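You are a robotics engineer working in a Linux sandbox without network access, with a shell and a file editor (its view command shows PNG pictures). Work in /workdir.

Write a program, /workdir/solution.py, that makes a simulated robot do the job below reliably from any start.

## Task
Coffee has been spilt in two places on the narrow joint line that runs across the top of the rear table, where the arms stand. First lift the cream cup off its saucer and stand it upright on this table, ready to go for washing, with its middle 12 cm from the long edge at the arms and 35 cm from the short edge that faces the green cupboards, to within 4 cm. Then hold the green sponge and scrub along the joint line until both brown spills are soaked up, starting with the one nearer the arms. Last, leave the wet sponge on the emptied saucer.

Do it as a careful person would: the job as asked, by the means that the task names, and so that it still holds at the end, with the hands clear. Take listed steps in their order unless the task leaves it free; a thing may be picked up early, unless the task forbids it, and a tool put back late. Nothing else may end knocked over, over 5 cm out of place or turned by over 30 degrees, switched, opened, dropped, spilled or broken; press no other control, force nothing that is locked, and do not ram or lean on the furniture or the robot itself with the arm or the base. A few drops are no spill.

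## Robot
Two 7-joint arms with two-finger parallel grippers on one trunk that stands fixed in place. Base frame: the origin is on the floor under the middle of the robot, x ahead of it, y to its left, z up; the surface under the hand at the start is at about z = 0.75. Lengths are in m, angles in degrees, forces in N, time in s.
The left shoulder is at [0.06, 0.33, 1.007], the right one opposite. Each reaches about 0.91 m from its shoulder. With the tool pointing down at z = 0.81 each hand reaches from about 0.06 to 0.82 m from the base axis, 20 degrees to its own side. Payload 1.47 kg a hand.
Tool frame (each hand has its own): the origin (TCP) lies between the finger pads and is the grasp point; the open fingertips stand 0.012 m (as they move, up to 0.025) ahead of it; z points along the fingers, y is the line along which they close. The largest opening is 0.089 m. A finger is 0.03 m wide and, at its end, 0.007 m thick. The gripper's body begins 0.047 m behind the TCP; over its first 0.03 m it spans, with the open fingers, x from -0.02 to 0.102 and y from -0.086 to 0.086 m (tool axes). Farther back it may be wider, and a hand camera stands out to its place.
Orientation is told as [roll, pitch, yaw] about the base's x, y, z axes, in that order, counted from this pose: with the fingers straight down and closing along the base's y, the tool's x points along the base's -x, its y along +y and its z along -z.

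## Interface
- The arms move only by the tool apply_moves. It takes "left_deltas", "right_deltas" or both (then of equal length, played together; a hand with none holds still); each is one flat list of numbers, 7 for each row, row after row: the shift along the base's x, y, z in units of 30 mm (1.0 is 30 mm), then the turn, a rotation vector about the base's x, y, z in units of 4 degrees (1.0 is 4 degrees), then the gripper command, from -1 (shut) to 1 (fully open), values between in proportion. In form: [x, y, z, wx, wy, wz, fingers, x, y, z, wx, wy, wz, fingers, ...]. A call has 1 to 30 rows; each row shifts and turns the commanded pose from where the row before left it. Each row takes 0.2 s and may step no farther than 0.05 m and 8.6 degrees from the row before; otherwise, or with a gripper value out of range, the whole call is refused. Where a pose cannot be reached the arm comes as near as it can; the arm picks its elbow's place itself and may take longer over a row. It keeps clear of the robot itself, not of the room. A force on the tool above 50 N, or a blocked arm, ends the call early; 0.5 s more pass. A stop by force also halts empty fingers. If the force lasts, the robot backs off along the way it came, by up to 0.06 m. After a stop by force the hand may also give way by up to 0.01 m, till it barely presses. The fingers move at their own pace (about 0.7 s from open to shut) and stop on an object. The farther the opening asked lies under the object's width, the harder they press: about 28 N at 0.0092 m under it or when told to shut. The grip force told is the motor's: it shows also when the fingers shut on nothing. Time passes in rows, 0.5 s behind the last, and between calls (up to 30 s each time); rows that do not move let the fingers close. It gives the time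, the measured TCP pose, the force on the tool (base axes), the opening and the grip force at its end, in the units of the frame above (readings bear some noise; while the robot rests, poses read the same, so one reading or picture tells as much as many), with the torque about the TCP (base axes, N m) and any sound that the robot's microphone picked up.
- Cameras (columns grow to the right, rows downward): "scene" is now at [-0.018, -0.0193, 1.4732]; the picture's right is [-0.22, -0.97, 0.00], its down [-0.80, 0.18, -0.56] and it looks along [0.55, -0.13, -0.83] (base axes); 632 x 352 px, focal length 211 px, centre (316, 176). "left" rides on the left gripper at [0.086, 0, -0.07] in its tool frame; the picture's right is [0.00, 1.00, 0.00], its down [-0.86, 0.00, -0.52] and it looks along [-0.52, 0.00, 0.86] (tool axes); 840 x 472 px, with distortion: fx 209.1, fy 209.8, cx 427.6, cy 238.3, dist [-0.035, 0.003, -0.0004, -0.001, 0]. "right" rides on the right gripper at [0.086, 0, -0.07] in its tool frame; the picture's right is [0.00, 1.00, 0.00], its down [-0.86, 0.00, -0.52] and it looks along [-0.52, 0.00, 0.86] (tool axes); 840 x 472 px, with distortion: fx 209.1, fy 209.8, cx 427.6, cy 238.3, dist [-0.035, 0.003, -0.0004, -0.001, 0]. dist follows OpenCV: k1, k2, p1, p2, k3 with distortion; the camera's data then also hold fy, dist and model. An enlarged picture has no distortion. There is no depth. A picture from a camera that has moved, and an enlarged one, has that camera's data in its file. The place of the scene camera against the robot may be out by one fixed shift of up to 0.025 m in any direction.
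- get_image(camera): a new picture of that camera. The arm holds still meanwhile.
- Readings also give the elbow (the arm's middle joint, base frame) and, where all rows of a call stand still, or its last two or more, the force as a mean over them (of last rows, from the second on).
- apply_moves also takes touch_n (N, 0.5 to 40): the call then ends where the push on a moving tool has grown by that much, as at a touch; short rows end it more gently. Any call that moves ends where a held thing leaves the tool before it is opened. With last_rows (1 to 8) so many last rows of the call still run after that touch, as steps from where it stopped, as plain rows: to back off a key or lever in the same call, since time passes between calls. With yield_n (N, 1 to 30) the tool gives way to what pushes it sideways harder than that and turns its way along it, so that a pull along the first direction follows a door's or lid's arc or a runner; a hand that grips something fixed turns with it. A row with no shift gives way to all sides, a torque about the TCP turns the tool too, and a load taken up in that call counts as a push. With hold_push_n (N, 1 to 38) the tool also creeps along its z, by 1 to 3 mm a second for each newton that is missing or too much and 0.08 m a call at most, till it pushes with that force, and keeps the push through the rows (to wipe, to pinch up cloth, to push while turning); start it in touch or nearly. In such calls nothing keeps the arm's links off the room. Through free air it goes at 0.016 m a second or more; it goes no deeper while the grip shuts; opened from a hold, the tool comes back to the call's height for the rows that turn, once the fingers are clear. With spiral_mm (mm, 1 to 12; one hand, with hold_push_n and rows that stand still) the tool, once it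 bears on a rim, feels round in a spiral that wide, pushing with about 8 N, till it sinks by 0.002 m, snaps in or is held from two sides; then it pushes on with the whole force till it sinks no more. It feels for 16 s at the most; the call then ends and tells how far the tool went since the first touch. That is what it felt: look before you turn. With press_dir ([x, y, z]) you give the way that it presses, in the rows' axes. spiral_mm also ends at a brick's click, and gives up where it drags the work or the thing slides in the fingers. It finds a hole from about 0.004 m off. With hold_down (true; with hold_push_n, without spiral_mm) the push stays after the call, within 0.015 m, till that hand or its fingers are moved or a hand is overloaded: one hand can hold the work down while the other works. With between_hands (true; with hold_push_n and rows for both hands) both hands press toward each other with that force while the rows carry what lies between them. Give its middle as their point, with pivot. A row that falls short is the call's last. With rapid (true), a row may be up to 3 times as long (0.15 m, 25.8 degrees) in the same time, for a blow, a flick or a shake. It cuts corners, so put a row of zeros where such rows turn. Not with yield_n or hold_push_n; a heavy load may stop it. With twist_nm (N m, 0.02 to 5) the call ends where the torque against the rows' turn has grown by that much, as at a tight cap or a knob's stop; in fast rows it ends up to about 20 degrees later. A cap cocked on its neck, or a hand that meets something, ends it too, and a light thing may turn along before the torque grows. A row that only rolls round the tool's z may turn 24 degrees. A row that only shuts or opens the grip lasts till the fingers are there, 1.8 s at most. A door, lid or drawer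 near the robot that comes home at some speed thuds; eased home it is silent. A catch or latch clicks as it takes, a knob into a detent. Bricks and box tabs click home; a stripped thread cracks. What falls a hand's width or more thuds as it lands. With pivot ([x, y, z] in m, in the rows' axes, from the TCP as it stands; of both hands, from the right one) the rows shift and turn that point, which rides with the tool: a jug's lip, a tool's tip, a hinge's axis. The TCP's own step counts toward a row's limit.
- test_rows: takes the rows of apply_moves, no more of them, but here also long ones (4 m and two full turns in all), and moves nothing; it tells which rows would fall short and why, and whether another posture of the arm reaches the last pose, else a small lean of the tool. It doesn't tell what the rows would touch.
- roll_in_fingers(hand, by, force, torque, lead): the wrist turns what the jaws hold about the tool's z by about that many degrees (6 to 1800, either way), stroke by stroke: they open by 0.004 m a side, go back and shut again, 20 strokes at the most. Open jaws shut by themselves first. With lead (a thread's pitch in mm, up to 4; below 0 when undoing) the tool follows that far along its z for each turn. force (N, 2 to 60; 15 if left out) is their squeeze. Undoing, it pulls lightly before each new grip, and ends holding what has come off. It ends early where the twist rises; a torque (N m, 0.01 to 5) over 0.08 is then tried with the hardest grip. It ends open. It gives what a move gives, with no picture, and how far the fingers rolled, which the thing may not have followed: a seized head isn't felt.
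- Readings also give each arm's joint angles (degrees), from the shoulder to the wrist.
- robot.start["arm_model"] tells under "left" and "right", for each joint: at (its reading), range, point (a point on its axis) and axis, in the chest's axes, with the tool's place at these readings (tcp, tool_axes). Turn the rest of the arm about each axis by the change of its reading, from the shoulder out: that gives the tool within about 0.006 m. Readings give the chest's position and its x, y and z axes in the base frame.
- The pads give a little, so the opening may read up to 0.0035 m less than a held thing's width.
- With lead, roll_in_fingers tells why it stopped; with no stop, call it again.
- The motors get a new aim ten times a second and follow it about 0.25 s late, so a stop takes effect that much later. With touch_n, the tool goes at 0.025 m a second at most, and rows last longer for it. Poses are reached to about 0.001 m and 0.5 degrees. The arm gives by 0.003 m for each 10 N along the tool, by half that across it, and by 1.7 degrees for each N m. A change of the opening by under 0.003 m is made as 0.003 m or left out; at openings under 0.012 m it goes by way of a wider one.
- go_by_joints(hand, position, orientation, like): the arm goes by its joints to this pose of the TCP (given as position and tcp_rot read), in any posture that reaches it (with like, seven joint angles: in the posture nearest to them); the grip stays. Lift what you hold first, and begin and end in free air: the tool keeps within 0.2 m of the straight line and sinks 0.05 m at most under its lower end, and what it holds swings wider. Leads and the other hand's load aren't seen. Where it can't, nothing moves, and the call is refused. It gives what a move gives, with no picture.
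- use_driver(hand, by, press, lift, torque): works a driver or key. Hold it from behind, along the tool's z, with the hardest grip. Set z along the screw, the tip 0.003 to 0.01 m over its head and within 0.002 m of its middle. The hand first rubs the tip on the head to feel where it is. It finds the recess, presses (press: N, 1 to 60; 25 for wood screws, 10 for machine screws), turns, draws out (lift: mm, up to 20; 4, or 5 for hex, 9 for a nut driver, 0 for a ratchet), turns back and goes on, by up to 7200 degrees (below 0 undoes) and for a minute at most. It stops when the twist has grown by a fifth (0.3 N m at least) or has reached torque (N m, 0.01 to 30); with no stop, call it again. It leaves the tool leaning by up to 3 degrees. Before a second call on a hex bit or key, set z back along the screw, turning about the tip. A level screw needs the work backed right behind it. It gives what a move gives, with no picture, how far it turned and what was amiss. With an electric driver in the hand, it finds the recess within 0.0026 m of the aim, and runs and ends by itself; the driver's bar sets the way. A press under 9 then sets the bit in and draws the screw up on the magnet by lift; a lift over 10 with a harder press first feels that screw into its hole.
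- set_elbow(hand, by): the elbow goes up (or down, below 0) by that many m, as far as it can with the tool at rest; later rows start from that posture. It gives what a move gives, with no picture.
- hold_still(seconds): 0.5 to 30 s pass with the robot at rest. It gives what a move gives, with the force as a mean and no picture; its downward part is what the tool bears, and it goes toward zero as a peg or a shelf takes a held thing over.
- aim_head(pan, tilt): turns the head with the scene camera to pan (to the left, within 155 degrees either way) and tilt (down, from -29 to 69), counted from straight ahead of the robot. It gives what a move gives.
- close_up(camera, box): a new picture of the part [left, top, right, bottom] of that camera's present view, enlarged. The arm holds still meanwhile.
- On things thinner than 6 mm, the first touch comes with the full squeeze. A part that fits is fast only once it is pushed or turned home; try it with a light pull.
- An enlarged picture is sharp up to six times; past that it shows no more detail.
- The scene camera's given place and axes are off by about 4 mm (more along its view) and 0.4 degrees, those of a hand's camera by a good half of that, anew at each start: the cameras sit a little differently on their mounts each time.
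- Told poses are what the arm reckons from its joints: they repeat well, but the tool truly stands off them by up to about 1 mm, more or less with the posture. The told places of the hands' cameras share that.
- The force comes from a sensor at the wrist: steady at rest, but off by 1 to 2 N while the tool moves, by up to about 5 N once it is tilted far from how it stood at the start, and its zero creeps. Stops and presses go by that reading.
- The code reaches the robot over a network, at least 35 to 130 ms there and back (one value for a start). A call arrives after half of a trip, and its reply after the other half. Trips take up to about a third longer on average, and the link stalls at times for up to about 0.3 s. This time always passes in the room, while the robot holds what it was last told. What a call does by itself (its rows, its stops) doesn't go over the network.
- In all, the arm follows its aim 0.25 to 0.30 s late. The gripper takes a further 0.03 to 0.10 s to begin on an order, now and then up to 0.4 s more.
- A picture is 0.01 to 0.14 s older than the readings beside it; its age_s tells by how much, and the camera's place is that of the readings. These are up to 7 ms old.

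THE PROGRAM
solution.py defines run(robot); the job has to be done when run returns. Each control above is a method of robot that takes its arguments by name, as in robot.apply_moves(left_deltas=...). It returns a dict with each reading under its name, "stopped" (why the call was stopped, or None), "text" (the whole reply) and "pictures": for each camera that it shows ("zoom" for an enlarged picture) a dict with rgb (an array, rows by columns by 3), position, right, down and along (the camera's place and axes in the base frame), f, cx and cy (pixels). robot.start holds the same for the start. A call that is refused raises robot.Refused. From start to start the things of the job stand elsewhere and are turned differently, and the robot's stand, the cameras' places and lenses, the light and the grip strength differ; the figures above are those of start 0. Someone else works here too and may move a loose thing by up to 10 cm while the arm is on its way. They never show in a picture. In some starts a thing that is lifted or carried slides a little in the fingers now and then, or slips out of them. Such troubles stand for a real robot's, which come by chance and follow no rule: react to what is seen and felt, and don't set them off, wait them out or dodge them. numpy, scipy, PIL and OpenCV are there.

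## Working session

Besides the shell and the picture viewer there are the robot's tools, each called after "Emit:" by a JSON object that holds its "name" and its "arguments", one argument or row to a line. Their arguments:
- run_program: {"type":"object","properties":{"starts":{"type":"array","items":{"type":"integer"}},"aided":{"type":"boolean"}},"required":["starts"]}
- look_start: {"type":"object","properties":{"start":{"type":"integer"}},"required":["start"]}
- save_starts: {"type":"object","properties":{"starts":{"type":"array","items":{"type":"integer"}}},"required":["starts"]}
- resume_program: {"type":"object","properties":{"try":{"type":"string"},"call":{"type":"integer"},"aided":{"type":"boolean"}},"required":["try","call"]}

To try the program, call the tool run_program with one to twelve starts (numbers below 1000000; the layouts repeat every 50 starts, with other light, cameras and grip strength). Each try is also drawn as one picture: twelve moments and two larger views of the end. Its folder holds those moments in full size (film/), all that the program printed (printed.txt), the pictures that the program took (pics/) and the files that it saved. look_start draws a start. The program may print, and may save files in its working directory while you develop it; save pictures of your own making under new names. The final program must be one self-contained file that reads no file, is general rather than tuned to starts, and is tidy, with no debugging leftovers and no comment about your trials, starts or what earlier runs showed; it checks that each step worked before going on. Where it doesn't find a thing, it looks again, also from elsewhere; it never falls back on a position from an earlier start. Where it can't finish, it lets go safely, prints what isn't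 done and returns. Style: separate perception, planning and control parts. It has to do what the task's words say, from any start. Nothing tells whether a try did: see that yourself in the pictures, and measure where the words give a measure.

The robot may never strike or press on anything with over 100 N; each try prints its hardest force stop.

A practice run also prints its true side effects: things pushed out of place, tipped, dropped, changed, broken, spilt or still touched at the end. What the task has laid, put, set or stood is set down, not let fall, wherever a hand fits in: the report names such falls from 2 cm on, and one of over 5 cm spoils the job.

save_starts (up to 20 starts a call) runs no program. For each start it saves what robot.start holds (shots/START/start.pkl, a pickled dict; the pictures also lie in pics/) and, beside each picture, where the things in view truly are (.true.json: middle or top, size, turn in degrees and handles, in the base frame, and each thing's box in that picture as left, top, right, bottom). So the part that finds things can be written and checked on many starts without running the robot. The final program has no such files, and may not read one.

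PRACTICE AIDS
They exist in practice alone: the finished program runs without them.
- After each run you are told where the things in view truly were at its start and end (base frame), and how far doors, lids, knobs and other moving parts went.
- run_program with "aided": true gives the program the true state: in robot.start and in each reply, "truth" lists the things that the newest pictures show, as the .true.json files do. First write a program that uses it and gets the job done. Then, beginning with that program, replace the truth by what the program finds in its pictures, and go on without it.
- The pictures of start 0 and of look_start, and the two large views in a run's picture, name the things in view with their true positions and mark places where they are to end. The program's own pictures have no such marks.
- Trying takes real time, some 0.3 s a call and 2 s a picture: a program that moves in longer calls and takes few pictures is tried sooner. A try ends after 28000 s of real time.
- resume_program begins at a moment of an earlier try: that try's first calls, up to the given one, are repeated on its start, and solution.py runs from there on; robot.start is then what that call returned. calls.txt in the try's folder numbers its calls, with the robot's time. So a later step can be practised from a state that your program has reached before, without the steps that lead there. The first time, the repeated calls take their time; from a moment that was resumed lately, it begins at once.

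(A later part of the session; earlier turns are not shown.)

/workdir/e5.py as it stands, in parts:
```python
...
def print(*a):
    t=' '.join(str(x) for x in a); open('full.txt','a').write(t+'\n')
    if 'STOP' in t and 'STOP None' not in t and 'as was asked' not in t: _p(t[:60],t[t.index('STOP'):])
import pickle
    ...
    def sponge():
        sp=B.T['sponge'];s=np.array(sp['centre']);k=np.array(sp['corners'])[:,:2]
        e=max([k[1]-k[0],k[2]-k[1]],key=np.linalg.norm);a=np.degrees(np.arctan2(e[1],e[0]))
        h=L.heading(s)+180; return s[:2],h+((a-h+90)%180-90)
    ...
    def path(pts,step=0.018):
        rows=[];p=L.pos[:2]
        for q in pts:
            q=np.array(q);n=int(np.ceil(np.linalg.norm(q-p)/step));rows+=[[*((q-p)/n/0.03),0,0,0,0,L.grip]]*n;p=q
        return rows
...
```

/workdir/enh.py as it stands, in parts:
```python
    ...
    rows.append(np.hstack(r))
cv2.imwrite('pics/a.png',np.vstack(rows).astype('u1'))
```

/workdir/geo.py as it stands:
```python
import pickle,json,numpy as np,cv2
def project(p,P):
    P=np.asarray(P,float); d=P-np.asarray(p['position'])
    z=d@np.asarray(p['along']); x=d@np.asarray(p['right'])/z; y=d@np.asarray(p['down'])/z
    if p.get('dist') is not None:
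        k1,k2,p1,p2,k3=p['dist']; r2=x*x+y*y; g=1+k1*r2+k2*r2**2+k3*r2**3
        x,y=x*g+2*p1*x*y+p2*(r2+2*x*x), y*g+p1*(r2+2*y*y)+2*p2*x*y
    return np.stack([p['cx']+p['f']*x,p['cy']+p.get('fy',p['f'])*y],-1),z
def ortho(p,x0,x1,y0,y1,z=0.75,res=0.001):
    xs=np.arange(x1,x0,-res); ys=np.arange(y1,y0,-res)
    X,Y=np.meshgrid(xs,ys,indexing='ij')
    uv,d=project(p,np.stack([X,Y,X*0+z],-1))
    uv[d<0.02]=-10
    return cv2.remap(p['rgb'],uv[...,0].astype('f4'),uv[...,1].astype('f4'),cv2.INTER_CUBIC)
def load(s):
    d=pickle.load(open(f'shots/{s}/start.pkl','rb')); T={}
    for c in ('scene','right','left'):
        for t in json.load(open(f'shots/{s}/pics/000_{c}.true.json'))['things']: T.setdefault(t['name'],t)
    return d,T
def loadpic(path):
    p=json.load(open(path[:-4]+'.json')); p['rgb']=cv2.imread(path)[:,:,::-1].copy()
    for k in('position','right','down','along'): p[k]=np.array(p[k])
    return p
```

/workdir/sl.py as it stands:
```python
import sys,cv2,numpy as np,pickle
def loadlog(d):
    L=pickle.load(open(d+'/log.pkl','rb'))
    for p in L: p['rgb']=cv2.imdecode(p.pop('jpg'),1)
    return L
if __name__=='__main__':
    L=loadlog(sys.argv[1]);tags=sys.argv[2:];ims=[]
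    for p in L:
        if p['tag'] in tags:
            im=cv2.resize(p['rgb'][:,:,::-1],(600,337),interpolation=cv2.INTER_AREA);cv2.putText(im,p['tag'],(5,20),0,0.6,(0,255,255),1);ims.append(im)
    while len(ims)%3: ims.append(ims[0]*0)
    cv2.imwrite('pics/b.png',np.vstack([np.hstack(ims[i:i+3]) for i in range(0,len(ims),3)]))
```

Emit:
{"name": "run_program", "arguments": {
  "starts": [0,1,2,3,5,6,7,8,11,12],
  "aided": true
}}

```text
start 0: the program ran to its end; ended at 72 s after 50 calls; force stops 0; side effects: none; picture: runs/007_start0/film.png
truly, at the start (base frame, m): coffee cup middle [0.554, -0.083, 0.783], turned -55.0 degrees; rear table top [0.557, 0.15, 0.75], turned 90.0 degrees; sponge middle [0.441, 0.185, 0.766]; saucer middle [0.547, -0.073, 0.76], turned 90.0 degrees; glasses case lid middle [0.538, -0.228, 0.779], turned to -0.0 degrees (shut 0.0, open 95.0); glasses case middle [0.538, -0.228, 0.759], turned 114.0 degrees
truly, at the end (base frame, m): coffee cup middle [0.318, -0.229, 0.778], turned -55.0 degrees; rear table top [0.557, 0.15, 0.75], turned 90.0 degrees; sponge middle [0.546, -0.073, 0.778]; saucer middle [0.547, -0.073, 0.76], turned 90.0 degrees; glasses case lid middle [0.538, -0.228, 0.779], turned to -0.0 degrees (shut 0.0, open 95.0); glasses case middle [0.538, -0.228, 0.759], turned 114.0 degrees; plastic wrapping film middle [0.458, 0.53, 0.754], its own corners [[0.62, 0.476, 0.758], [0.542, 0.679, 0.754], [0.304, 0.574, 0.762], [0.375, 0.421, 0.782]], 90% lying open; kitchen roll middle [0.819, 0.138, 0.862], turned 90.0 degrees
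truly, parts that move: glasses case lid turns from 0 (shut) to 95 (open) degrees: -0 at the start, -0 to -0 on the way, -0 at the end

start 1: the program ran to its end; ended at 70 s after 50 calls; force stops 0; side effects: saucer was pushed out of place; picture: runs/007_start1/film.png
truly, at the start (base frame, m): coffee cup middle [0.52, -0.033, 0.783], turned -55.0 degrees; rear table top [0.607, 0.2, 0.75], turned 90.0 degrees; sponge middle [0.353, 0.032, 0.766]; saucer middle [0.513, -0.023, 0.76], turned 90.0 degrees; glasses case lid middle [0.504, -0.178, 0.779], turned to -0.0 degrees (shut 0.0, open 95.0); glasses case middle [0.504, -0.178, 0.759], turned 114.0 degrees; glass pebble middle [0.317, 0.464, 0.753], turned 170.0 degrees; glass pebble middle [0.276, 0.435, 0.753], turned -110.0 degrees; glass pebble middle [0.268, 0.46, 0.753], turned -30.0 degrees; plastic wrapping film middle [0.508, 0.58, 0.754], its own corners [[0.67, 0.526, 0.758], [0.592, 0.729, 0.754], [0.354, 0.624, 0.762], [0.425, 0.471, 0.782]], 90% lying open; kitchen roll middle [0.869, 0.188, 0.862], turned 90.0 degrees
truly, at the end (base frame, m): coffee cup middle [0.481, -0.099, 0.783], turned -59.0 degrees; rear table top [0.607, 0.2, 0.75], turned 90.0 degrees; sponge middle [0.516, -0.023, 0.787]; saucer middle [0.485, -0.075, 0.76], turned 84.0 degrees; glasses case lid middle [0.496, -0.205, 0.779], turned to -0.0 degrees (shut 0.0, open 95.0); glasses case middle [0.496, -0.205, 0.759], turned 133.0 degrees
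truly, parts that move: glasses case lid turns from 0 (shut) to 95 (open) degrees: -0 at the start, -0 to -0 on the way, -0 at the end
t=20.1 right [0.5125, -0.0235, 0.8421] [0.1, -0.2, 149.8] F  STOP stopped in row 5 (right hand): the held thing left the tool; the commanded pose is now the measured one

start 2: the program ran to its end; ended at 73 s after 50 calls; force stops 0; side effects: none; picture: runs/007_start2/film.png
truly, at the start (base frame, m): coffee cup middle [0.515, -0.033, 0.783], turned -55.0 degrees; rear table top [0.557, 0.2, 0.75], turned 90.0 degrees; sponge middle [0.316, -0.028, 0.766]; saucer middle [0.508, -0.023, 0.76], turned 90.0 degrees; glasses case lid middle [0.499, -0.178, 0.779], turned to -0.0 degrees (shut 0.0, open 95.0); glasses case middle [0.499, -0.178, 0.759], turned 114.0 degrees; kitchen roll middle [0.819, 0.189, 0.862], turned 90.0 degrees; glass pebble middle [0.225, 0.435, 0.753], turned -110.0 degrees
truly, at the end (base frame, m): coffee cup middle [0.319, -0.176, 0.778], turned -56.0 degrees; rear table top [0.557, 0.2, 0.75], turned 90.0 degrees; sponge middle [0.508, -0.023, 0.778]; saucer middle [0.508, -0.023, 0.76], turned 90.0 degrees; glasses case lid middle [0.499, -0.178, 0.779], turned to -0.0 degrees (shut 0.0, open 95.0); glasses case middle [0.499, -0.178, 0.759], turned 114.0 degrees; kitchen roll middle [0.819, 0.189, 0.862], turned 90.0 degrees
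truly, parts that move: glasses case lid turns from 0 (shut) to 95 (open) degrees: -0 at the start, -0 to -0 on the way, -0 at the end

start 3: the program ran to its end; ended at 72 s after 50 calls; force stops 0; side effects: none; picture: runs/007_start3/film.png
truly, at the start (base frame, m): coffee cup middle [0.693, -0.082, 0.783], turned -55.0 degrees; rear table top [0.607, 0.15, 0.75], turned 90.0 degrees; sponge middle [0.501, 0.17, 0.766]; saucer middle [0.686, -0.073, 0.76], turned 90.0 degrees; glasses case lid middle [0.678, -0.228, 0.779], turned to -0.0 degrees (shut 0.0, open 95.0); glasses case middle [0.678, -0.228, 0.759], turned 114.0 degrees
truly, at the end (base frame, m): coffee cup middle [0.367, -0.229, 0.778], turned -56.0 degrees; rear table top [0.607, 0.15, 0.75], turned 90.0 degrees; sponge middle [0.686, -0.073, 0.778]; saucer middle [0.686, -0.073, 0.76], turned 90.0 degrees; plastic wrapping film middle [0.508, 0.53, 0.754], its own corners [[0.669, 0.476, 0.758], [0.592, 0.68, 0.754], [0.354, 0.574, 0.762], [0.425, 0.421, 0.782]], 90% lying open
truly, parts that move: glasses case lid turns from 0 (shut) to 95 (open) degrees: -0 at the start, -0 to -0 on the way, -0 at the end; small easel prop leg turns from 0 (shut) to 39 (open) degrees: 38.9 at the start, 38.9 to 38.9 on the way, 38.9 at the end

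start 5: the program ran to its end; ended at 78 s after 50 calls; force stops 0; side effects: none; picture: runs/007_start5/film.png
truly, at the start (base frame, m): coffee cup middle [0.679, -0.032, 0.783], turned -55.0 degrees; rear table top [0.607, 0.2, 0.75], turned 90.0 degrees; sponge middle [0.291, 0.099, 0.766]; saucer middle [0.672, -0.023, 0.76], turned 90.0 degrees; glasses case lid middle [0.664, -0.178, 0.779], turned to -0.0 degrees (shut 0.0, open 95.0); glasses case middle [0.664, -0.178, 0.759], turned 114.0 degrees
truly, at the end (base frame, m): coffee cup middle [0.368, -0.179, 0.778], turned -55.0 degrees; rear table top [0.607, 0.2, 0.75], turned 90.0 degrees; sponge middle [0.672, -0.024, 0.778]; saucer middle [0.672, -0.023, 0.76], turned 90.0 degrees
truly, parts that move: glasses case lid turns from 0 (shut) to 95 (open) degrees: -0 at the start, -0 to -0 on the way, -0 at the end; small easel prop leg turns from 0 (shut) to 39 (open) degrees: 38.9 at the start, 38.9 to 38.9 on the way, 38.9 at the end

start 6: the program ran to its end; ended at 74 s after 50 calls; force stops 0; side effects: none; picture: runs/007_start6/film.png
truly, at the start (base frame, m): coffee cup middle [0.701, -0.032, 0.783], turned -55.0 degrees; rear table top [0.607, 0.2, 0.75], turned 90.0 degrees; sponge middle [0.527, -0.075, 0.766]; saucer middle [0.694, -0.023, 0.76], turned 90.0 degrees; glasses case lid middle [0.685, -0.178, 0.779], turned to -0.0 degrees (shut 0.0, open 95.0); glasses case middle [0.685, -0.178, 0.759], turned 114.0 degrees; glass pebble middle [0.275, 0.435, 0.753], turned -110.0 degrees; glass pebble middle [0.267, 0.46, 0.753], turned -30.0 degrees
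truly, at the end (base frame, m): coffee cup middle [0.369, -0.181, 0.778], turned -55.0 degrees; rear table top [0.607, 0.2, 0.75], turned 90.0 degrees; sponge middle [0.693, -0.023, 0.778]; saucer middle [0.694, -0.023, 0.76], turned 90.0 degrees
truly, parts that move: glasses case lid turns from 0 (shut) to 95 (open) degrees: -0 at the start, -0 to -0 on the way, -0 at the end; small easel prop leg turns from 0 (shut) to 39 (open) degrees: 38.9 at the start, 38.9 to 38.9 on the way, 38.9 at the end

start 7: the program ran to its end; ended at 74 s after 50 calls; force stops 0; side effects: none; picture: runs/007_start7/film.png
truly, at the start (base frame, m): coffee cup middle [0.517, -0.033, 0.783], turned -55.0 degrees; rear table top [0.607, 0.2, 0.75], turned 90.0 degrees; sponge middle [0.378, -0.053, 0.766]; saucer middle [0.51, -0.023, 0.76], turned 90.0 degrees; glasses case lid middle [0.502, -0.178, 0.779], turned to -0.0 degrees (shut 0.0, open 95.0); glasses case middle [0.502, -0.178, 0.759], turned 114.0 degrees; glass pebble middle [0.275, 0.435, 0.753], turned -110.0 degrees
truly, at the end (base frame, m): coffee cup middle [0.368, -0.18, 0.778], turned -55.0 degrees; rear table top [0.607, 0.2, 0.75], turned 90.0 degrees; sponge middle [0.51, -0.023, 0.778]; saucer middle [0.51, -0.023, 0.76], turned 90.0 degrees; glasses case lid middle [0.502, -0.178, 0.779], turned to -0.0 degrees (shut 0.0, open 95.0); glasses case middle [0.502, -0.178, 0.759], turned 114.0 degrees
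truly, parts that move: glasses case lid turns from 0 (shut) to 95 (open) degrees: -0 at the start, -0 to -0 on the way, -0 at the end

start 8: the program ran to its end; ended at 75 s after 50 calls; force stops 0; side effects: none; picture: runs/007_start8/film.png
truly, at the start (base frame, m): coffee cup middle [0.598, -0.061, 0.783], turned -55.0 degrees; rear table top [0.557, 0.25, 0.75], turned 90.0 degrees; sponge middle [0.283, 0.131, 0.766]; saucer middle [0.591, -0.051, 0.76], turned 90.0 degrees; glasses case lid middle [0.583, -0.205, 0.779], turned to -0.0 degrees (shut 0.0, open 95.0); glasses case middle [0.583, -0.205, 0.759], turned 114.0 degrees; glass pebble middle [0.289, 0.499, 0.753], turned 130.0 degrees; kitchen roll middle [0.819, 0.238, 0.862], turned 90.0 degrees; glass pebble middle [0.248, 0.531, 0.753], turned -150.0 degrees; plastic wrapping film middle [0.458, 0.63, 0.754], its own corners [[0.62, 0.576, 0.758], [0.542, 0.779, 0.754], [0.304, 0.674, 0.762], [0.375, 0.521, 0.782]], 90% lying open
truly, at the end (base frame, m): coffee cup middle [0.318, -0.129, 0.778], turned -55.0 degrees; rear table top [0.557, 0.25, 0.75], turned 90.0 degrees; sponge middle [0.592, -0.05, 0.778]; saucer middle [0.591, -0.051, 0.76], turned 90.0 degrees; glasses case lid middle [0.583, -0.205, 0.779], turned to -0.0 degrees (shut 0.0, open 95.0); glasses case middle [0.583, -0.205, 0.759], turned 114.0 degrees; kitchen roll middle [0.819, 0.238, 0.862], turned 90.0 degrees
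truly, parts that move: glasses case lid turns from 0 (shut) to 95 (open) degrees: -0 at the start, -0 to -0 on the way, -0 at the end; small easel prop leg turns from 0 (shut) to 39 (open) degrees: 38.9 at the start, 38.9 to 38.9 on the way, 38.9 at the end

start 11: the program ran to its end; ended at 75 s after 50 calls; force stops 0; side effects: none; picture: runs/007_start11/film.png
truly, at the start (base frame, m): coffee cup middle [0.654, 0.017, 0.783], turned -55.0 degrees; rear table top [0.557, 0.25, 0.75], turned 90.0 degrees; sponge middle [0.464, 0.257, 0.766]; saucer middle [0.647, 0.027, 0.76], turned 90.0 degrees; plastic wrapping film middle [0.458, 0.63, 0.754], its own corners [[0.62, 0.576, 0.758], [0.542, 0.779, 0.754], [0.304, 0.674, 0.762], [0.375, 0.521, 0.782]], 90% lying open
truly, at the end (base frame, m): coffee cup middle [0.316, -0.129, 0.778], turned -55.0 degrees; rear table top [0.557, 0.25, 0.75], turned 90.0 degrees; sponge middle [0.648, 0.028, 0.778]; saucer middle [0.647, 0.027, 0.76], turned 90.0 degrees; kitchen roll middle [0.819, 0.238, 0.862], turned 90.0 degrees
truly, parts that move: glasses case lid turns from 0 (shut) to 95 (open) degrees: -0 at the start, -0 to -0 on the way, -0 at the end; small easel prop leg turns from 0 (shut) to 39 (open) degrees: 38.9 at the start, 38.9 to 38.9 on the way, 38.9 at the end

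start 12: the program ran to its end; ended at 71 s after 50 calls; force stops 0; side effects: none; picture: runs/007_start12/film.png
truly, at the start (base frame, m): coffee cup middle [0.598, -0.089, 0.783], turned -55.0 degrees; rear table top [0.557, 0.2, 0.75], turned 90.0 degrees; sponge middle [0.549, 0.074, 0.766]; saucer middle [0.591, -0.079, 0.76], turned 90.0 degrees; glasses case lid middle [0.583, -0.233, 0.779], turned to -0.0 degrees (shut 0.0, open 95.0); glasses case middle [0.583, -0.233, 0.759], turned 114.0 degrees; glass pebble middle [0.318, 0.439, 0.753], turned 90.0 degrees
truly, at the end (base frame, m): coffee cup middle [0.317, -0.18, 0.778], turned -55.0 degrees; rear table top [0.557, 0.2, 0.75], turned 90.0 degrees; sponge middle [0.591, -0.079, 0.778]; saucer middle [0.591, -0.079, 0.76], turned 90.0 degrees; glasses case lid middle [0.583, -0.233, 0.779], turned to -0.0 degrees (shut 0.0, open 95.0); glasses case middle [0.583, -0.233, 0.759], turned 114.0 degrees; kitchen roll middle [0.819, 0.189, 0.862], turned 90.0 degrees
truly, parts that move: glasses case lid turns from 0 (shut) to 95 (open) degrees: -0 at the start, -0 to -0 on the way, -0 at the end; small easel prop leg turns from 0 (shut) to 39 (open) degrees: 38.9 at the start, 38.9 to 38.9 on the way, 38.9 at the end
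```

```bash
cd /workdir; sed -E 's/ T \[[^]]*\]//; s/ E \[[^]]*\]//; s/ STOP None//; s/ J \[[^]]*\]//' runs/007_start1/full.txt | sed -n 12,21p | cut -c1-190; python3 sl.py runs/007_start1 cupD lifted carried; for s in 0 2 3 5 6 7 8 11 12; do echo $s $(grep -E "LOOK (lifted|carried)" runs/007_start$s/full.txt | sed -E "s/.*cup', (\[[^]]*\], [0-9.]+).*/\1/") $(grep -B1 -E "LOOK (held|overnear|checkfar|oversaucer)" runs/007_start$s/full.txt | python3 -c "
import sys,re
z=None
for l in sys.stdin:
    if l.startswith('t='): p=eval(re.search(r'\[[^]]*\]',l).group())
    elif l.startswith('LOOK'):
        q=eval(re.search(r\"sponge', (\[[^]]*\])\",l).group(1)); print([round((a-b)*1000) for a,b in zip(q,p)],end=' ')
"); done
```

```text
t=14.6 right [0.5135, -0.0228, 0.8401] [0.2, 0.0, 150.2] F [0.1, 0.4, 0.3] w 0.0888 0.1
LOOK cupD [('coffee cup', [0.52, -0.033, 0.783], 0), ('sponge', [0.353, 0.032, 0.766], None), ('saucer', [0.513, -0.023, 0.76], 0)]
t=17.1 right [0.5125, -0.0232, 0.797] [-0.2, -0.1, 149.7] F [-0.1, 0.0, 0.1] w 0.0888 0.0
t=18.5 right [0.5125, -0.0232, 0.7973] [0.0, -0.1, 149.7] F [-0.2, -0.4, 0.1] w 0.0816 25.8
t=20.1 right [0.5125, -0.0235, 0.8421] [0.1, -0.2, 149.8] F [-0.4, -0.5, -0.1] w 0.018 1.8 STOP stopped in row 5 (right hand): the held thing left the tool; the commanded pose is now the mea
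LOOK lifted [('coffee cup', [0.518, -0.034, 0.783], 0), ('sponge', [0.353, 0.032, 0.766], None), ('saucer', [0.513, -0.023, 0.76], 0)]
t=23.0 right [0.359, -0.17, 0.8413] [-0.1, -0.1, 149.8] F [-0.2, 0.0, -0.1] w 0.0 21.0
LOOK carried [('coffee cup', [0.518, -0.034, 0.783], 0), ('sponge', [0.353, 0.032, 0.766], None), ('saucer', [0.513, -0.023, 0.76], 0)]
t=26.7 right [0.3607, -0.1695, 0.7866] [0.1, -0.2, 149.8] F [-0.2, 0.3, 0.1] w 0.0 21.1
t=28.5 right [0.3612, -0.1698, 0.7868] [0.0, -0.1, 149.8] F [0.0, 0.1, 0.1] w 0.0888 0.1
0 [0.554, -0.083, 0.828], 0 [0.317, -0.23, 0.827], 0 [0, 0, -22] [0, 0, -22] [-1, -1, -22] [-2, 0, -22]
2 [0.515, -0.033, 0.828], 0 [0.318, -0.177, 0.825], 5 [0, 1, -21] [0, 0, -22] [0, 0, -21] [0, 0, -22]
3 [0.693, -0.082, 0.829], 0 [0.368, -0.23, 0.828], 0 [0, 0, -26] [0, -1, -26] [-1, 0, -26] [0, 0, -26]
5 [0.68, -0.032, 0.828], 1 [0.368, -0.18, 0.829], 0 [0, 0, -21] [0, 1, -22] [0, -1, -22] [-1, -1, -22]
6 [0.702, -0.033, 0.828], 0 [0.369, -0.181, 0.828], 0 [0, -1, -23] [0, 0, -23] [0, 0, -24] [0, -1, -24]
7 [0.517, -0.032, 0.828], 0 [0.368, -0.18, 0.828], 0 [0, -1, -21] [1, -1, -22] [0, 0, -22] [0, 0, -22]
8 [0.598, -0.06, 0.828], 0 [0.318, -0.129, 0.827], 0 [0, 1, -22] [0, 0, -22] [0, 0, -21] [0, 1, -19]
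11 [0.653, 0.017, 0.828], 0 [0.317, -0.131, 0.828], 1 [0, 1, -22] [0, 1, -22] [0, 1, -22] [1, 1, -23]
12 [0.598, -0.089, 0.828], 1 [0.318, -0.181, 0.828], 0 [-1, 0, -22] [0, 0, -22] [-1, 0, -22] [0, 1, -22]
```

View /workdir/pics/b.png

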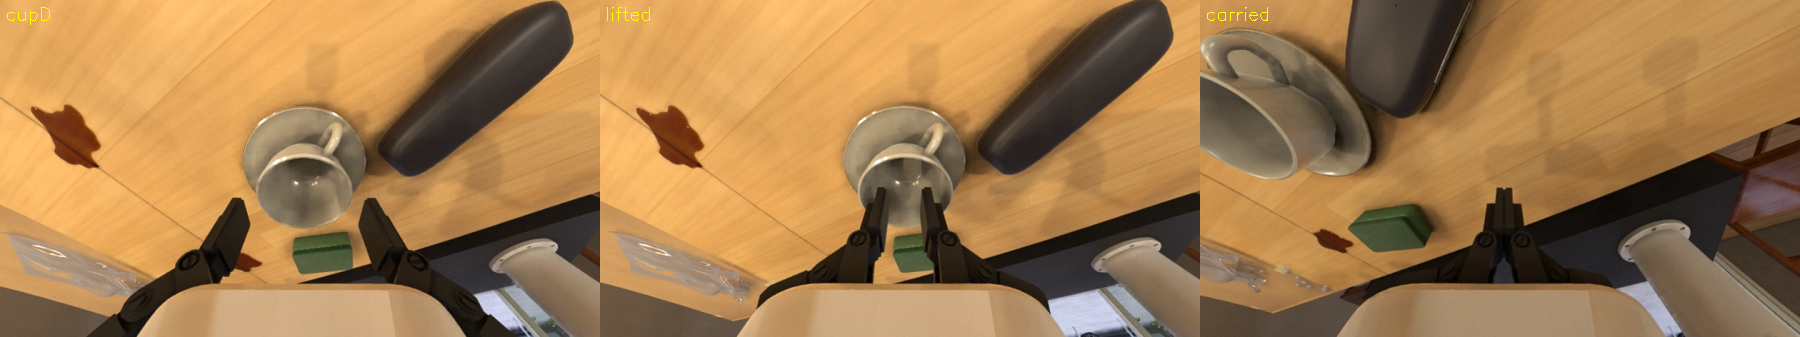

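Emit:
{"name": "save_starts", "arguments": {
  "starts": [50,51,52,53,54,55,56,57,58,59,110,111,112,113,114,115,116,117,118,119]
}}

```text
shots/50: start.pkl, pics/000_scene.true.json, pics/000_right.true.json, pics/000_left.true.json
shots/51: start.pkl, pics/000_scene.true.json, pics/000_right.true.json, pics/000_left.true.json
shots/52: start.pkl, pics/000_scene.true.json, pics/000_right.true.json, pics/000_left.true.json
shots/53: start.pkl, pics/000_scene.true.json, pics/000_right.true.json, pics/000_left.true.json
shots/54: start.pkl, pics/000_scene.true.json, pics/000_right.true.json, pics/000_left.true.json
shots/55: start.pkl, pics/000_scene.true.json, pics/000_right.true.json, pics/000_left.true.json
shots/56: start.pkl, pics/000_scene.true.json, pics/000_right.true.json, pics/000_left.true.json
shots/57: start.pkl, pics/000_scene.true.json, pics/000_right.true.json, pics/000_left.true.json
shots/58: start.pkl, pics/000_scene.true.json, pics/000_right.true.json, pics/000_left.true.json
shots/59: start.pkl, pics/000_scene.true.json, pics/000_right.true.json, pics/000_left.true.json
shots/110: start.pkl, pics/000_scene.true.json, pics/000_right.true.json, pics/000_left.true.json
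shots/111: start.pkl, pics/000_scene.true.json, pics/000_right.true.json, pics/000_left.true.json
shots/112: start.pkl, pics/000_scene.true.json, pics/000_right.true.json, pics/000_left.true.json
shots/113: start.pkl, pics/000_scene.true.json, pics/000_right.true.json, pics/000_left.true.json
shots/114: start.pkl, pics/000_scene.true.json, pics/000_right.true.json, pics/000_left.true.json
shots/115: start.pkl, pics/000_scene.true.json, pics/000_right.true.json, pics/000_left.true.json
shots/116: start.pkl, pics/000_scene.true.json, pics/000_right.true.json, pics/000_left.true.json
shots/117: start.pkl, pics/000_scene.true.json, pics/000_right.true.json, pics/000_left.true.json
shots/118: start.pkl, pics/000_scene.true.json, pics/000_right.true.json, pics/000_left.true.json
shots/119: start.pkl, pics/000_scene.true.json, pics/000_right.true.json, pics/000_left.true.json
```

```bash
cd /workdir; cat > e.py <<'E'
from geo import *
import os
ims=[]
for s in sorted(int(x) for x in os.listdir('shots')):
    d,T=load(s); im=cv2.resize(d['pictures']['right']['rgb'][:,:,::-1],(336,189),interpolation=cv2.INTER_AREA);cv2.putText(im,str(s),(5,15),0,0.5,(0,255,255),1);ims.append(im)
    if s>=50: print(s,T['rear table']['top'],T['rear table']['yaw'],T['coffee cup']['centre'],T['coffee cup']['yaw'],T['sponge']['centre'])
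cv2.imwrite('pics/a.png',np.vstack([np.hstack(ims[i:i+5]) for i in range(0,40,5)]))
E
python3 e.py | head -4; for d in runs/006* runs/007*; do grep -E "LOOK (surveyR |cupD|sponge)" $d/full.txt $d/printed.txt 2>/dev/null | sed -E "s/.*LOOK ([a-zA-Z0-9]+) .*'sponge', (\[[^]]*\]).*/\2/" | sort -u | wc -l; done | xargs
```

```text
50 [0.557, 0.15, 0.75] 90.0 [0.554, -0.083, 0.783] -55.0 [0.441, 0.185, 0.766]
51 [0.607, 0.2, 0.75] 90.0 [0.52, -0.033, 0.783] -55.0 [0.353, 0.032, 0.766]
52 [0.557, 0.2, 0.75] 90.0 [0.515, -0.033, 0.783] -55.0 [0.316, -0.028, 0.766]
53 [0.607, 0.15, 0.75] 90.0 [0.693, -0.082, 0.783] -55.0 [0.501, 0.17, 0.766]
1 1 1 1 1 1 1 1 1 1 1 1
```

View /workdir/pics/a.png

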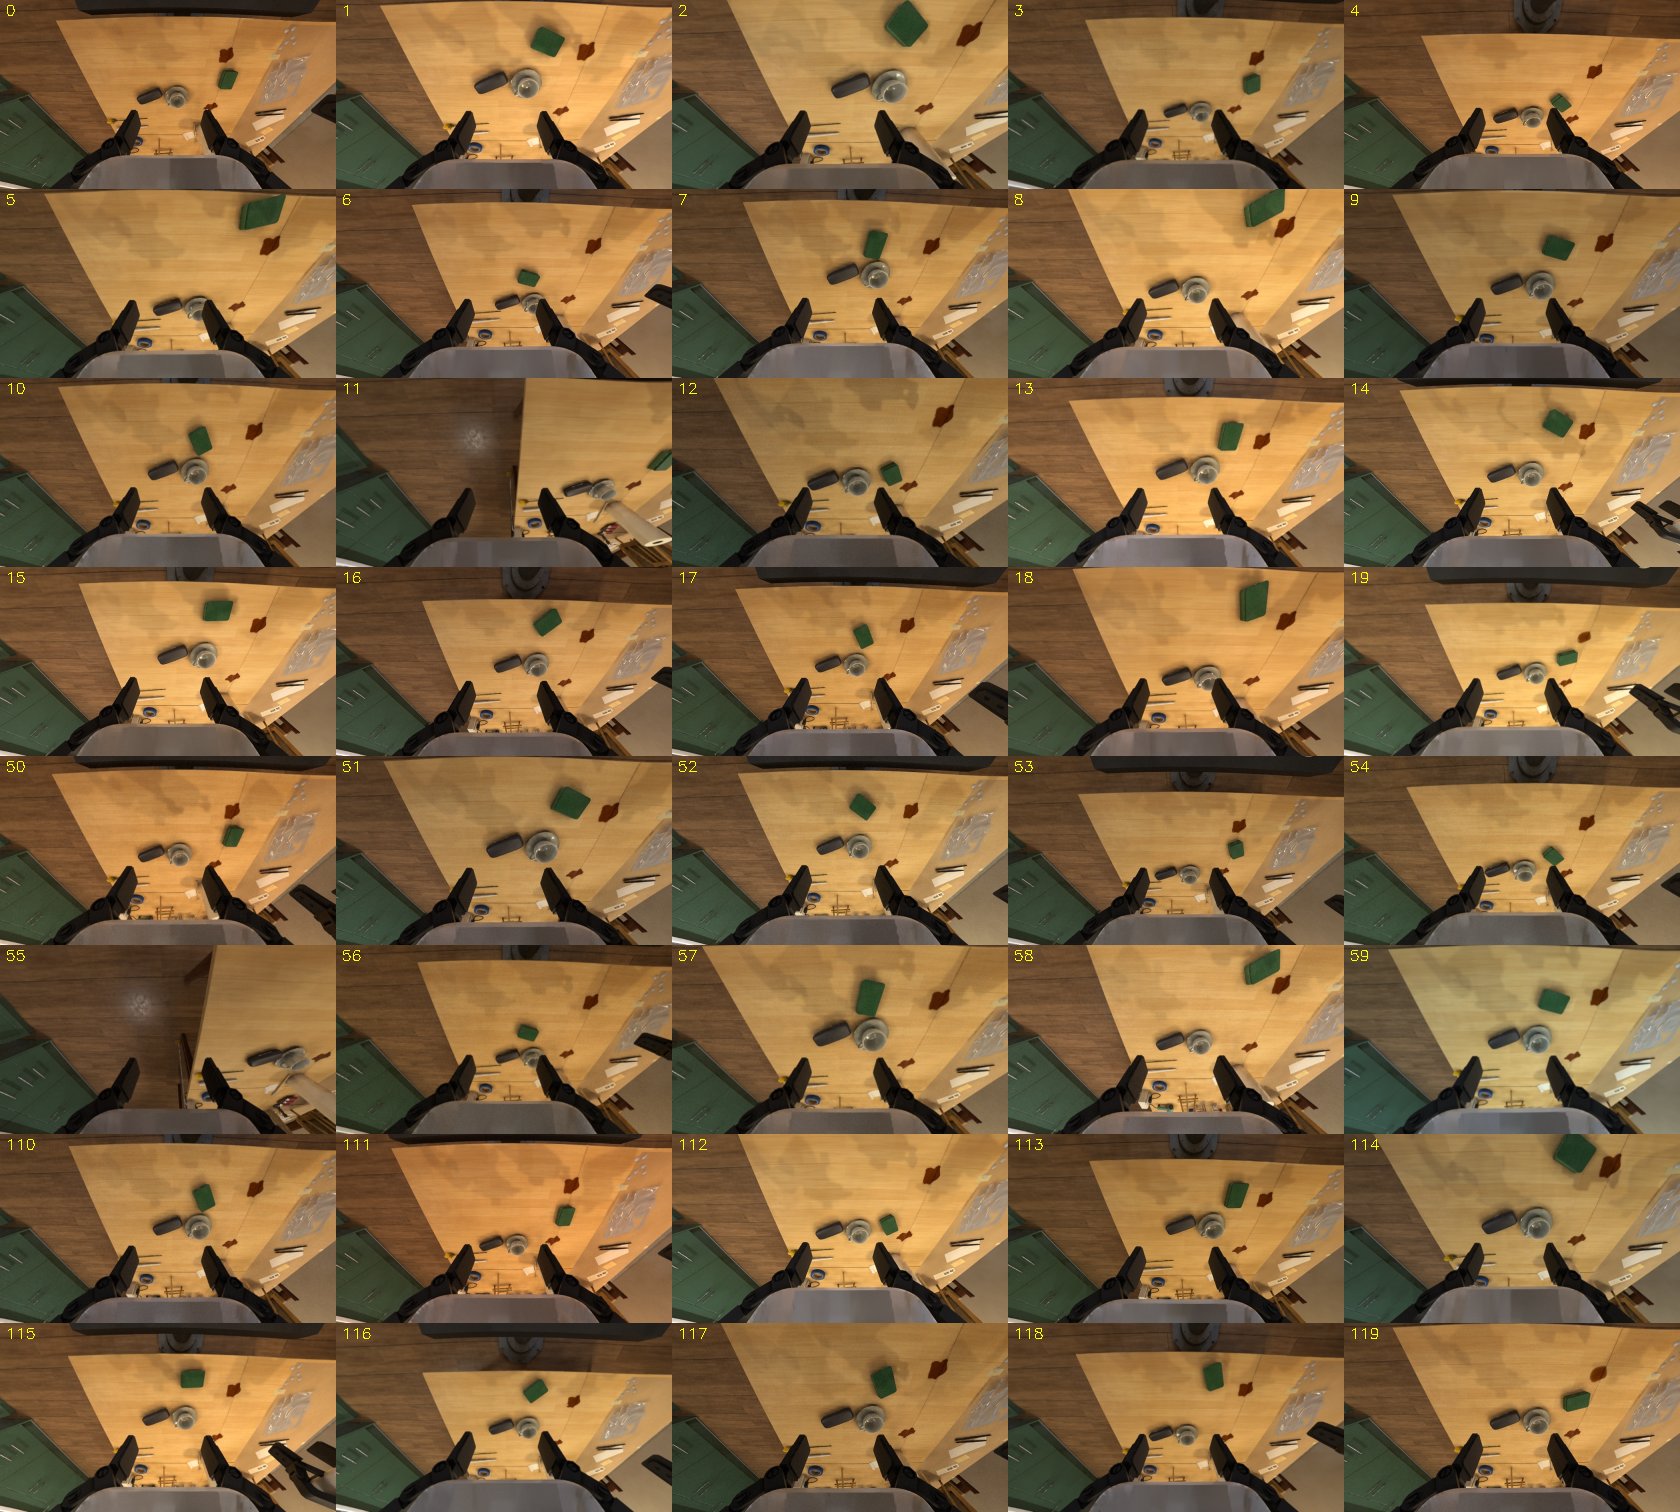

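```bash
cd /workdir; cat > e.py <<'E'
from geo import *
ims=[]
for s,c in [(19,'left'),(119,'left'),(119,'right'),(114,'right'),(114,'left'),(117,'right'),(59,'left'),(111,'left')]:
    d,T=load(s); tx,ty,_=T['rear table']['top']
    x0=tx-0.367
    im=ortho(d['pictures'][c],x0,x0+0.55,ty-0.11,ty+0.11)[:550,:220,::-1].copy();cv2.putText(im,str(s)+c,(5,15),0,0.5,(255,0,0),1)
    ims.append(im)
cv2.imwrite('pics/a.png',np.hstack(ims))
E
python3 e.py
```

```text
(no output)
```

View /workdir/pics/a.png

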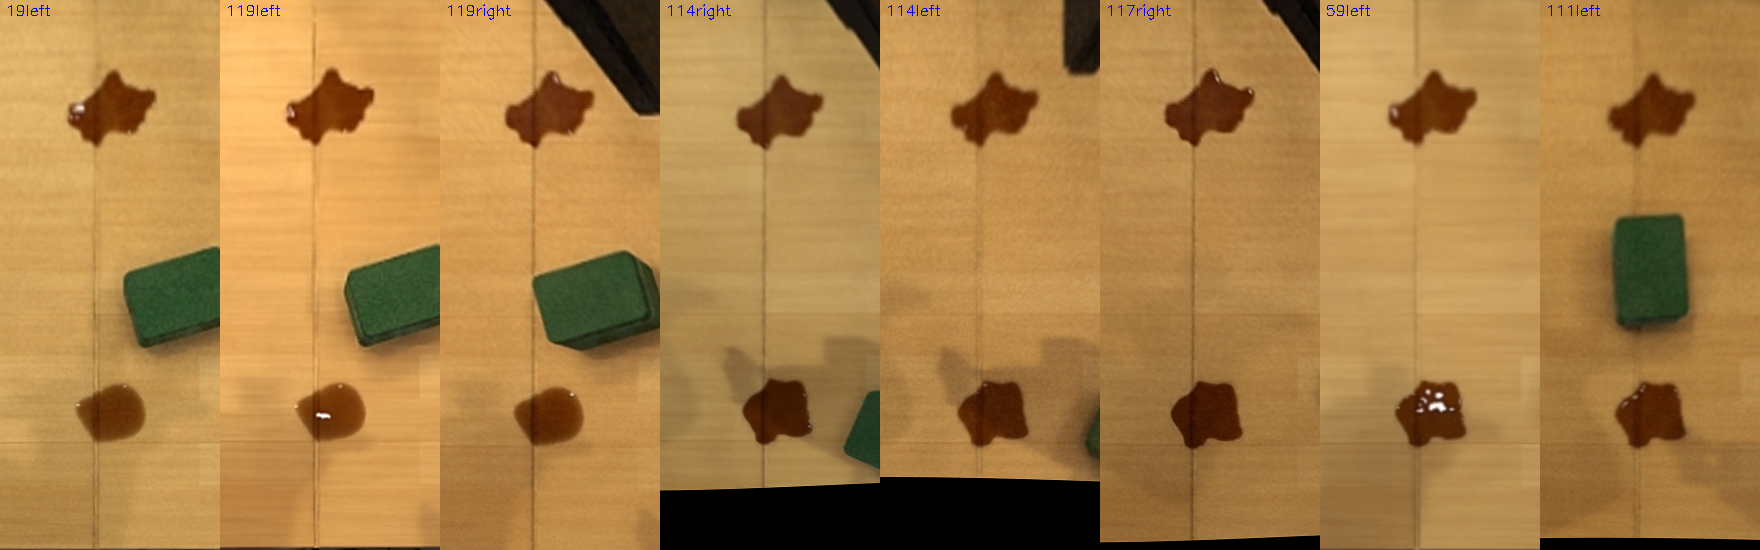

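```bash
mkdir -p /workdir/src; cd /workdir; cat > src/1_head.py <<'E'
"""Stand the cup aside, scrub both spills off the joint line, leave the sponge on the saucer.

The right hand moves the cup and the left hand works the sponge. Everything is found with the
hand cameras. The file has four parts: perception, planning, control and the job itself.
Lengths are in metres and angles in degrees, in the base frame.
"""
from dataclasses import dataclass

import cv2
import numpy as np
from scipy import ndimage, optimize
from scipy.spatial.transform import Rotation

# What the task asks: the cup's place, from the edge at the arms and from the right-hand edge.
CUP_PLACE = (0.12, 0.35)
CUP_PLACE_TOLERANCE = 0.025

# Sizes of the things.
TABLE_Z = 0.75
TABLE_SIZE = (0.70, 1.40)
CUP_WIDTH = 0.082
CUP_HEIGHT = 0.057
CUP_RIM_RADIUS = 0.040
CUP_HANDLE_REACH = 0.067
SAUCER_RADIUS = 0.067
SAUCER_HEIGHT = 0.020
SAUCER_FLOOR = 0.005
SPONGE_LENGTH, SPONGE_WIDTH, SPONGE_HEIGHT = 0.090, 0.060, 0.032
SPONGE_SEAT = 0.012  # how far above the table a sponge rests in the saucer

# The robot.
SHOULDERS = {"left": np.array([0.06, 0.33, 1.007]), "right": np.array([0.06, -0.33, 1.007])}
FULL_OPENING = 0.089
CAMERA_IN_TOOL = np.array([0.086, 0.0, -0.07])
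CAMERA_LEAN = 31.0  # lean of the tool at which its camera looks straight down
WRIST_BEHIND_TCP, WRIST_OFFSET = 0.247, 0.076
WRIST_RANGE = (0.15, 0.62)  # comfortable distances of the wrist from the shoulder


class JobError(Exception):
    """The job cannot be carried on."""


def wrap(angle, period=360.0):
    return (angle + period / 2) % period - period / 2


def direction(angle):
    return np.stack([np.cos(np.radians(angle)), np.sin(np.radians(angle))], axis=-1)


def bearing(vector):
    return float(np.degrees(np.arctan2(vector[1], vector[0])))


def distance(a, b):
    return float(np.linalg.norm(np.subtract(a, b)))


def at_height(xy, z):
    xy = np.asarray(xy, float)
    return np.concatenate([xy, np.full(xy.shape[:-1] + (1,), z)], axis=-1)


E
cat > src/2_perception.py <<'E'
# ======================================================================================
# Perception
# ======================================================================================

@dataclass
class Table:
    """The table top, from its corner at the arms' right."""
    corner: np.ndarray
    angle: float

    @property
    def ahead(self):
        return direction(self.angle)

    @property
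    def left(self):
        return direction(self.angle + 90)

    def point(self, ahead, left):
        return self.corner + ahead * self.ahead + left * self.left

    def local(self, xy):
        return (xy - self.corner) @ np.array([self.ahead, self.left]).T

    def holds(self, xy, margin=0.01):
        local = self.local(xy)
        return np.all((local > margin) & (local < np.subtract(TABLE_SIZE, margin)), axis=-1)


@dataclass
class Cup:
    centre: np.ndarray
    rim_z: float
    lean: float = 0.0
    handle: float = None


@dataclass
class Sponge:
    centre: np.ndarray
    angle: float
    whole: bool


class View:
    """A picture from a hand camera, with its colours told as log ratios to the bare wood."""

    def __init__(self, picture, holding=False):
        self.rgb = np.asarray(picture["rgb"], np.float32)
        self.position = np.array(picture["position"], float)
        self.axes = np.array([picture[name] for name in ("right", "down", "along")], float)
        self.focal = np.array([picture["f"], picture.get("fy", picture["f"])])
        self.centre = np.array([picture["cx"], picture["cy"]])
        self.distortion = picture.get("dist", np.zeros(5))
        self.holding = holding
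        self.colour = np.log(self.rgb + 10)
        self.colour -= self._wood_colour()

    def _wood_colour(self):
        colour, seen = self.sample(at_height(square_grid(self.position[:2], 0.25, 0.005), TABLE_Z))
        colour = colour[seen]
        bright = colour[:, 0] >= np.percentile(colour[:, 0], 40)
        return np.median(colour[bright], axis=0)

    def pixels(self, points):
        """Where points lie in the picture, and which of them the hand itself does not hide."""
        local = (points - self.position) @ self.axes.T
        depth = np.maximum(local[..., 2], 1e-3)
        u, v = local[..., 0] / depth, local[..., 1] / depth
        r2 = np.minimum(u * u + v * v, 9.0)
        k1, k2, p1, p2, k3 = self.distortion
        gain = 1 + r2 * (k1 + r2 * (k2 + r2 * k3))
        bent = np.stack([u * gain + 2 * p1 * u * v + p2 * (r2 + 2 * u * u),
                         v * gain + 2 * p2 * u * v + p1 * (r2 + 2 * v * v)], axis=-1)
        pixels = bent * self.focal + self.centre
        inside = np.all((pixels > 1) & (pixels < np.subtract(self.rgb.shape[1::-1], 2)), axis=-1)
        side = np.abs(u)
        if self.holding:
            hand = (v > -0.2) & (side < 0.36 + 1.2 * np.maximum(v - 0.2, 0))
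        else:
            hand = (v > 0.13) & (side < 0.40 + 1.2 * v) & ((side > 0.31) | (v > 0.62))
        return pixels.astype(np.float32), inside & (r2 < 6.0) & ~hand

    def sample(self, points):
        """The colours seen at a two-dimensional array of points, and which of them are in view."""
        pixels, seen = self.pixels(points)
        colour = cv2.remap(self.colour, pixels[..., 0], pixels[..., 1], cv2.INTER_LINEAR,
                           borderMode=cv2.BORDER_REPLICATE)
        return colour, seen

    def mask(self, test, grid, *heights):
        """The cells of a grid that pass a colour test at all the given heights above the table."""
        result = np.ones(grid.shape[:2], bool)
        for height in heights:
            colour, seen = self.sample(at_height(grid, TABLE_Z + height))
            result &= seen & test(cv2.GaussianBlur(colour, (0, 0), 0.8))
        return result


def square_grid(centre, half, step):
    ticks = np.arange(-half, half + step / 2, step)
    return np.asarray(centre) + np.stack(np.meshgrid(ticks, ticks, indexing="ij"), axis=-1)


def table_grid(table, step):
    ahead, left = np.meshgrid(*(np.arange(0.005, size, step) for size in TABLE_SIZE), indexing="ij")
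    return table.point(ahead[..., None], left[..., None])


def is_wood(colour):
    red, green, blue = np.moveaxis(colour, -1, 0)
    return (np.abs(red - green) < 0.17) & (np.abs(blue - green) < 0.28) & (green > -0.55)


def is_coffee(colour):
    red, green, blue = np.moveaxis(colour, -1, 0)
    return (red - green > 0.14) & (red - blue > 0.25) & (green < -0.35)


def is_sponge(colour):
    red, green, blue = np.moveaxis(colour, -1, 0)
    return (green - red > 0.45) & (blue - green < 0.38)


def is_china(colour):
    red, green, blue = np.moveaxis(colour, -1, 0)
    return (blue - red > 0.2) & (green - red < 0.45) & (green > -1.0)


def is_clutter(colour):
    return is_sponge(colour) | ((colour[..., 0] < -0.85) & ~is_coffee(colour))


def blobs(mask, grid, least_area):
    """The connected patches of a mask as arrays of points, the largest first."""
    cell = distance(grid[0, 0], grid[0, 1]) ** 2
    labels, count = ndimage.label(ndimage.binary_fill_holes(ndimage.binary_opening(mask)))
    areas = np.bincount(labels.ravel(), minlength=count + 1)[1:] * cell
    return [grid[labels == index + 1] for index in np.argsort(-areas) if areas[index] >= least_area]


def find_table(view):
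    """Fit a right angle to the table's edge at the arms and to its edge on their right."""
    step = 0.002
    grid = square_grid(view.position[:2], 0.55, step)
    colour, seen = view.sample(at_height(grid, TABLE_Z))
    colour = cv2.GaussianBlur(colour, (0, 0), 1.0)
    wood, seen = is_wood(colour), ndimage.binary_erosion(seen, iterations=5)
    edges = []
    for axis in (0, 1):
        rise = np.roll(colour[..., 1], -2, axis) - np.roll(colour[..., 1], 2, axis)
        crest = (rise > 0.2) & (rise >= np.roll(rise, 1, axis)) & (rise > np.roll(rise, -1, axis))
        edges.append(grid[crest & seen & np.roll(wood, -5, axis) & ~np.roll(wood, 6, axis)])
    if min(map(len, edges)) == 0:
        return None

    def best_line(points, normal):
        offsets = np.sort(points @ direction(normal))
        votes = np.searchsorted(offsets, offsets + 0.005) - np.arange(len(offsets))
        first = np.argmax(votes)
        return votes[first] * step, offsets[first:first + votes[first]].mean()

    fits = {angle: (best_line(edges[0], angle), best_line(edges[1], angle + 90))
            for angle in np.arange(-20, 20.1, 0.25)}
    angle = max(fits, key=lambda a: fits[a][0][0] + fits[a][1][0])
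    (near_length, near), (right_length, right) = fits[angle]
    if min(near_length, right_length) < 0.2:
        return None
    return Table(near * direction(angle) + right * direction(angle + 90), float(angle))


def find_joint(view, table):
    """How far from the right-hand edge the thin dark line runs across the table."""
    step = 0.002
    grid = table_grid(table, step)
    colour, seen = view.sample(at_height(grid, TABLE_Z))
    light = ndimage.uniform_filter1d(colour[..., 1], 15, axis=0)
    flanks = np.minimum(np.roll(light, 4, axis=1), np.roll(light, -4, axis=1))
    usable = ndimage.binary_erosion(seen & is_wood(colour), np.ones((1, 11)))
    groove = np.clip(ndimage.maximum_filter1d(flanks - light, 3, axis=1), 0, 0.05) * usable
    strength = groove.sum(axis=0) / np.maximum(usable.sum(axis=0), 0.3 / step)
    column = np.argmax(strength)
    return table.local(grid[0, column])[1] if strength[column] > 0.02 else None


def find_coffee(view, table, joint, least_area):
    """The brown patches on the joint line, as arrays of points, the largest first."""
    grid = table_grid(table, 0.0015)
    grid = grid[:, np.abs(table.local(grid[0])[:, 1] - joint) < 0.10]
    coffee = ndimage.binary_closing(view.mask(is_coffee, grid, 0.0))
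    return blobs(coffee, grid, least_area)


def find_sponge(view, table, rise=0.0):
    """The sponge's footprint: what looks green at the height of its foot and of its top."""
    grid = table_grid(table, 0.0015)
    found = blobs(view.mask(is_sponge, grid, rise + 0.003, rise + SPONGE_HEIGHT - 0.001), grid, 12e-4)
    if not found:
        return None
    centre, (length, width), angle = cv2.minAreaRect(found[0].astype(np.float32))
    if width > length:
        length, width, angle = width, length, angle + 90
    whole = abs(length - SPONGE_LENGTH) < 0.015 and abs(width - SPONGE_WIDTH) < 0.012
    return Sponge(np.array(centre), angle, whole)


def find_clutter(view, table):
    """Points of the table on which something dark or green stands."""
    grid = table_grid(table, 0.005)
    return grid[ndimage.binary_opening(view.mask(is_clutter, grid, 0.005, 0.02))]


def edge_field(colour, blur):
    """Edges as complex numbers: the strength (0 to 1) and twice the angle of the gradient."""
    smooth = cv2.GaussianBlur(colour, (0, 0), blur)
    slope = np.gradient(smooth, axis=0) + 1j * np.gradient(smooth, axis=1)
    field = (slope ** 2).sum(axis=-1)
    return field / (np.abs(field) + (0.03 / blur) ** 2)


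def find_ring(view, radius, z, around, reach):
    """The best level circle of that size with china inside it: its centre and a score up to 1."""
    step = 0.001 if reach < 0.2 else 0.002
    grid = square_grid(around, reach + radius, step)
    colour, seen = view.sample(at_height(grid, z))
    field = edge_field(colour, 1.0) * seen
    offsets = square_grid((0, 0), np.ceil(radius / step + 3) * step, step) @ np.array([1, 1j])
    ring = np.exp(-0.5 * ((np.abs(offsets) - radius) / 0.0012) ** 2)
    band = (np.abs(offsets) < radius) & (np.abs(offsets) > 0.6 * radius)

    def spread(image, kernel):
        return cv2.filter2D(image.astype(np.float32), -1, kernel.astype(np.float32),
                            borderType=cv2.BORDER_CONSTANT)

    radial = ring * np.exp(2j * np.angle(offsets))
    score = spread(field.real, radial.real) + spread(field.imag, radial.imag)
    score /= np.maximum(spread(seen, ring), 0.5 * ring.sum())
    china = spread(is_china(colour) & seen, band) / np.maximum(spread(seen, band), 1.0)
    score *= np.minimum(china / 0.5, 1.0) * (np.linalg.norm(grid - around, axis=-1) <= reach)
    best = np.unravel_index(np.argmax(score), score.shape)
    return grid[best], float(score[best])


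E
cat > tp.py <<'E'
import glob,sys,time,os
from sl import loadlog
import geo
exec(open('src/1_head.py').read()+open('src/2_perception.py').read())
def truth(p): return {t['name']:t for t in p['truth']}
def cupaxis(t): return np.array(t['centre'][:2])-0.0125*direction(t['yaw'])
def spangle(t):
    k=np.array(t['corners'])[:,:2];e=max([k[1]-k[0],k[2]-k[1]],key=np.linalg.norm);return bearing(e)
mm=lambda v:np.round(np.asarray(v)*1000,1).tolist()
def runs(pat): 
    for d in sorted(glob.glob(pat)):
        if os.path.exists(d+'/log.pkl'): yield d,{p['tag']:p for p in loadlog(d)}
E
cat > t1.py <<'E'
exec(open('tp.py').read())
for d,P in runs('runs/00[67]*'):
    T={**truth(P['surveyL']),**truth(P['surveyR'])};top=np.array(T['rear table']['top'][:2])
    t0=time.time();R=View(P['surveyR']);L=View(P['surveyL']);tb=find_table(R)
    out=[d[5:],'corner',mm(tb.corner-top+[0.367,0.72]),tb.angle]
    j=find_joint(L,tb);j2=find_joint(R,tb);out+=['joint',j and round(j,3),j2 and round(j2,3)]
    out+=[[(mm(tb.local(b.mean(0))),len(b)) for b in find_coffee(L,tb,j,1e-5)]]
    for v in (R,L):
        s=find_sponge(v,tb);out+=['sp',mm(s.centre-T['sponge']['centre'][:2]),round(wrap(s.angle-spangle(T['sponge']),180)),s.whole]
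    for v in (R,L):
        c,sc=find_ring(v,CUP_RIM_RADIUS,0.812,tb.point(0.35,0.5),0.42);out+=['cup',np.round(mm(c-cupaxis(T['coffee cup']))).tolist(),round(sc,2)]
    c,sc=find_ring(R,SAUCER_RADIUS,0.77,tb.point(0.35,0.5),0.42);out+=['sau',np.round(mm(c-T['saucer']['centre'][:2])).tolist(),round(sc,2)]
    print(*out,round(time.time()-t0,1))
E
python3 t1.py
```

```text
Traceback (most recent call last):
  File "/workdir/t1.py", line 5, in <module>
    out=[d[5:],'corner',mm(tb.corner-top+[0.367,0.72]),tb.angle]
                           ^^^^^^^^^
AttributeError: 'NoneType' object has no attribute 'corner'
```

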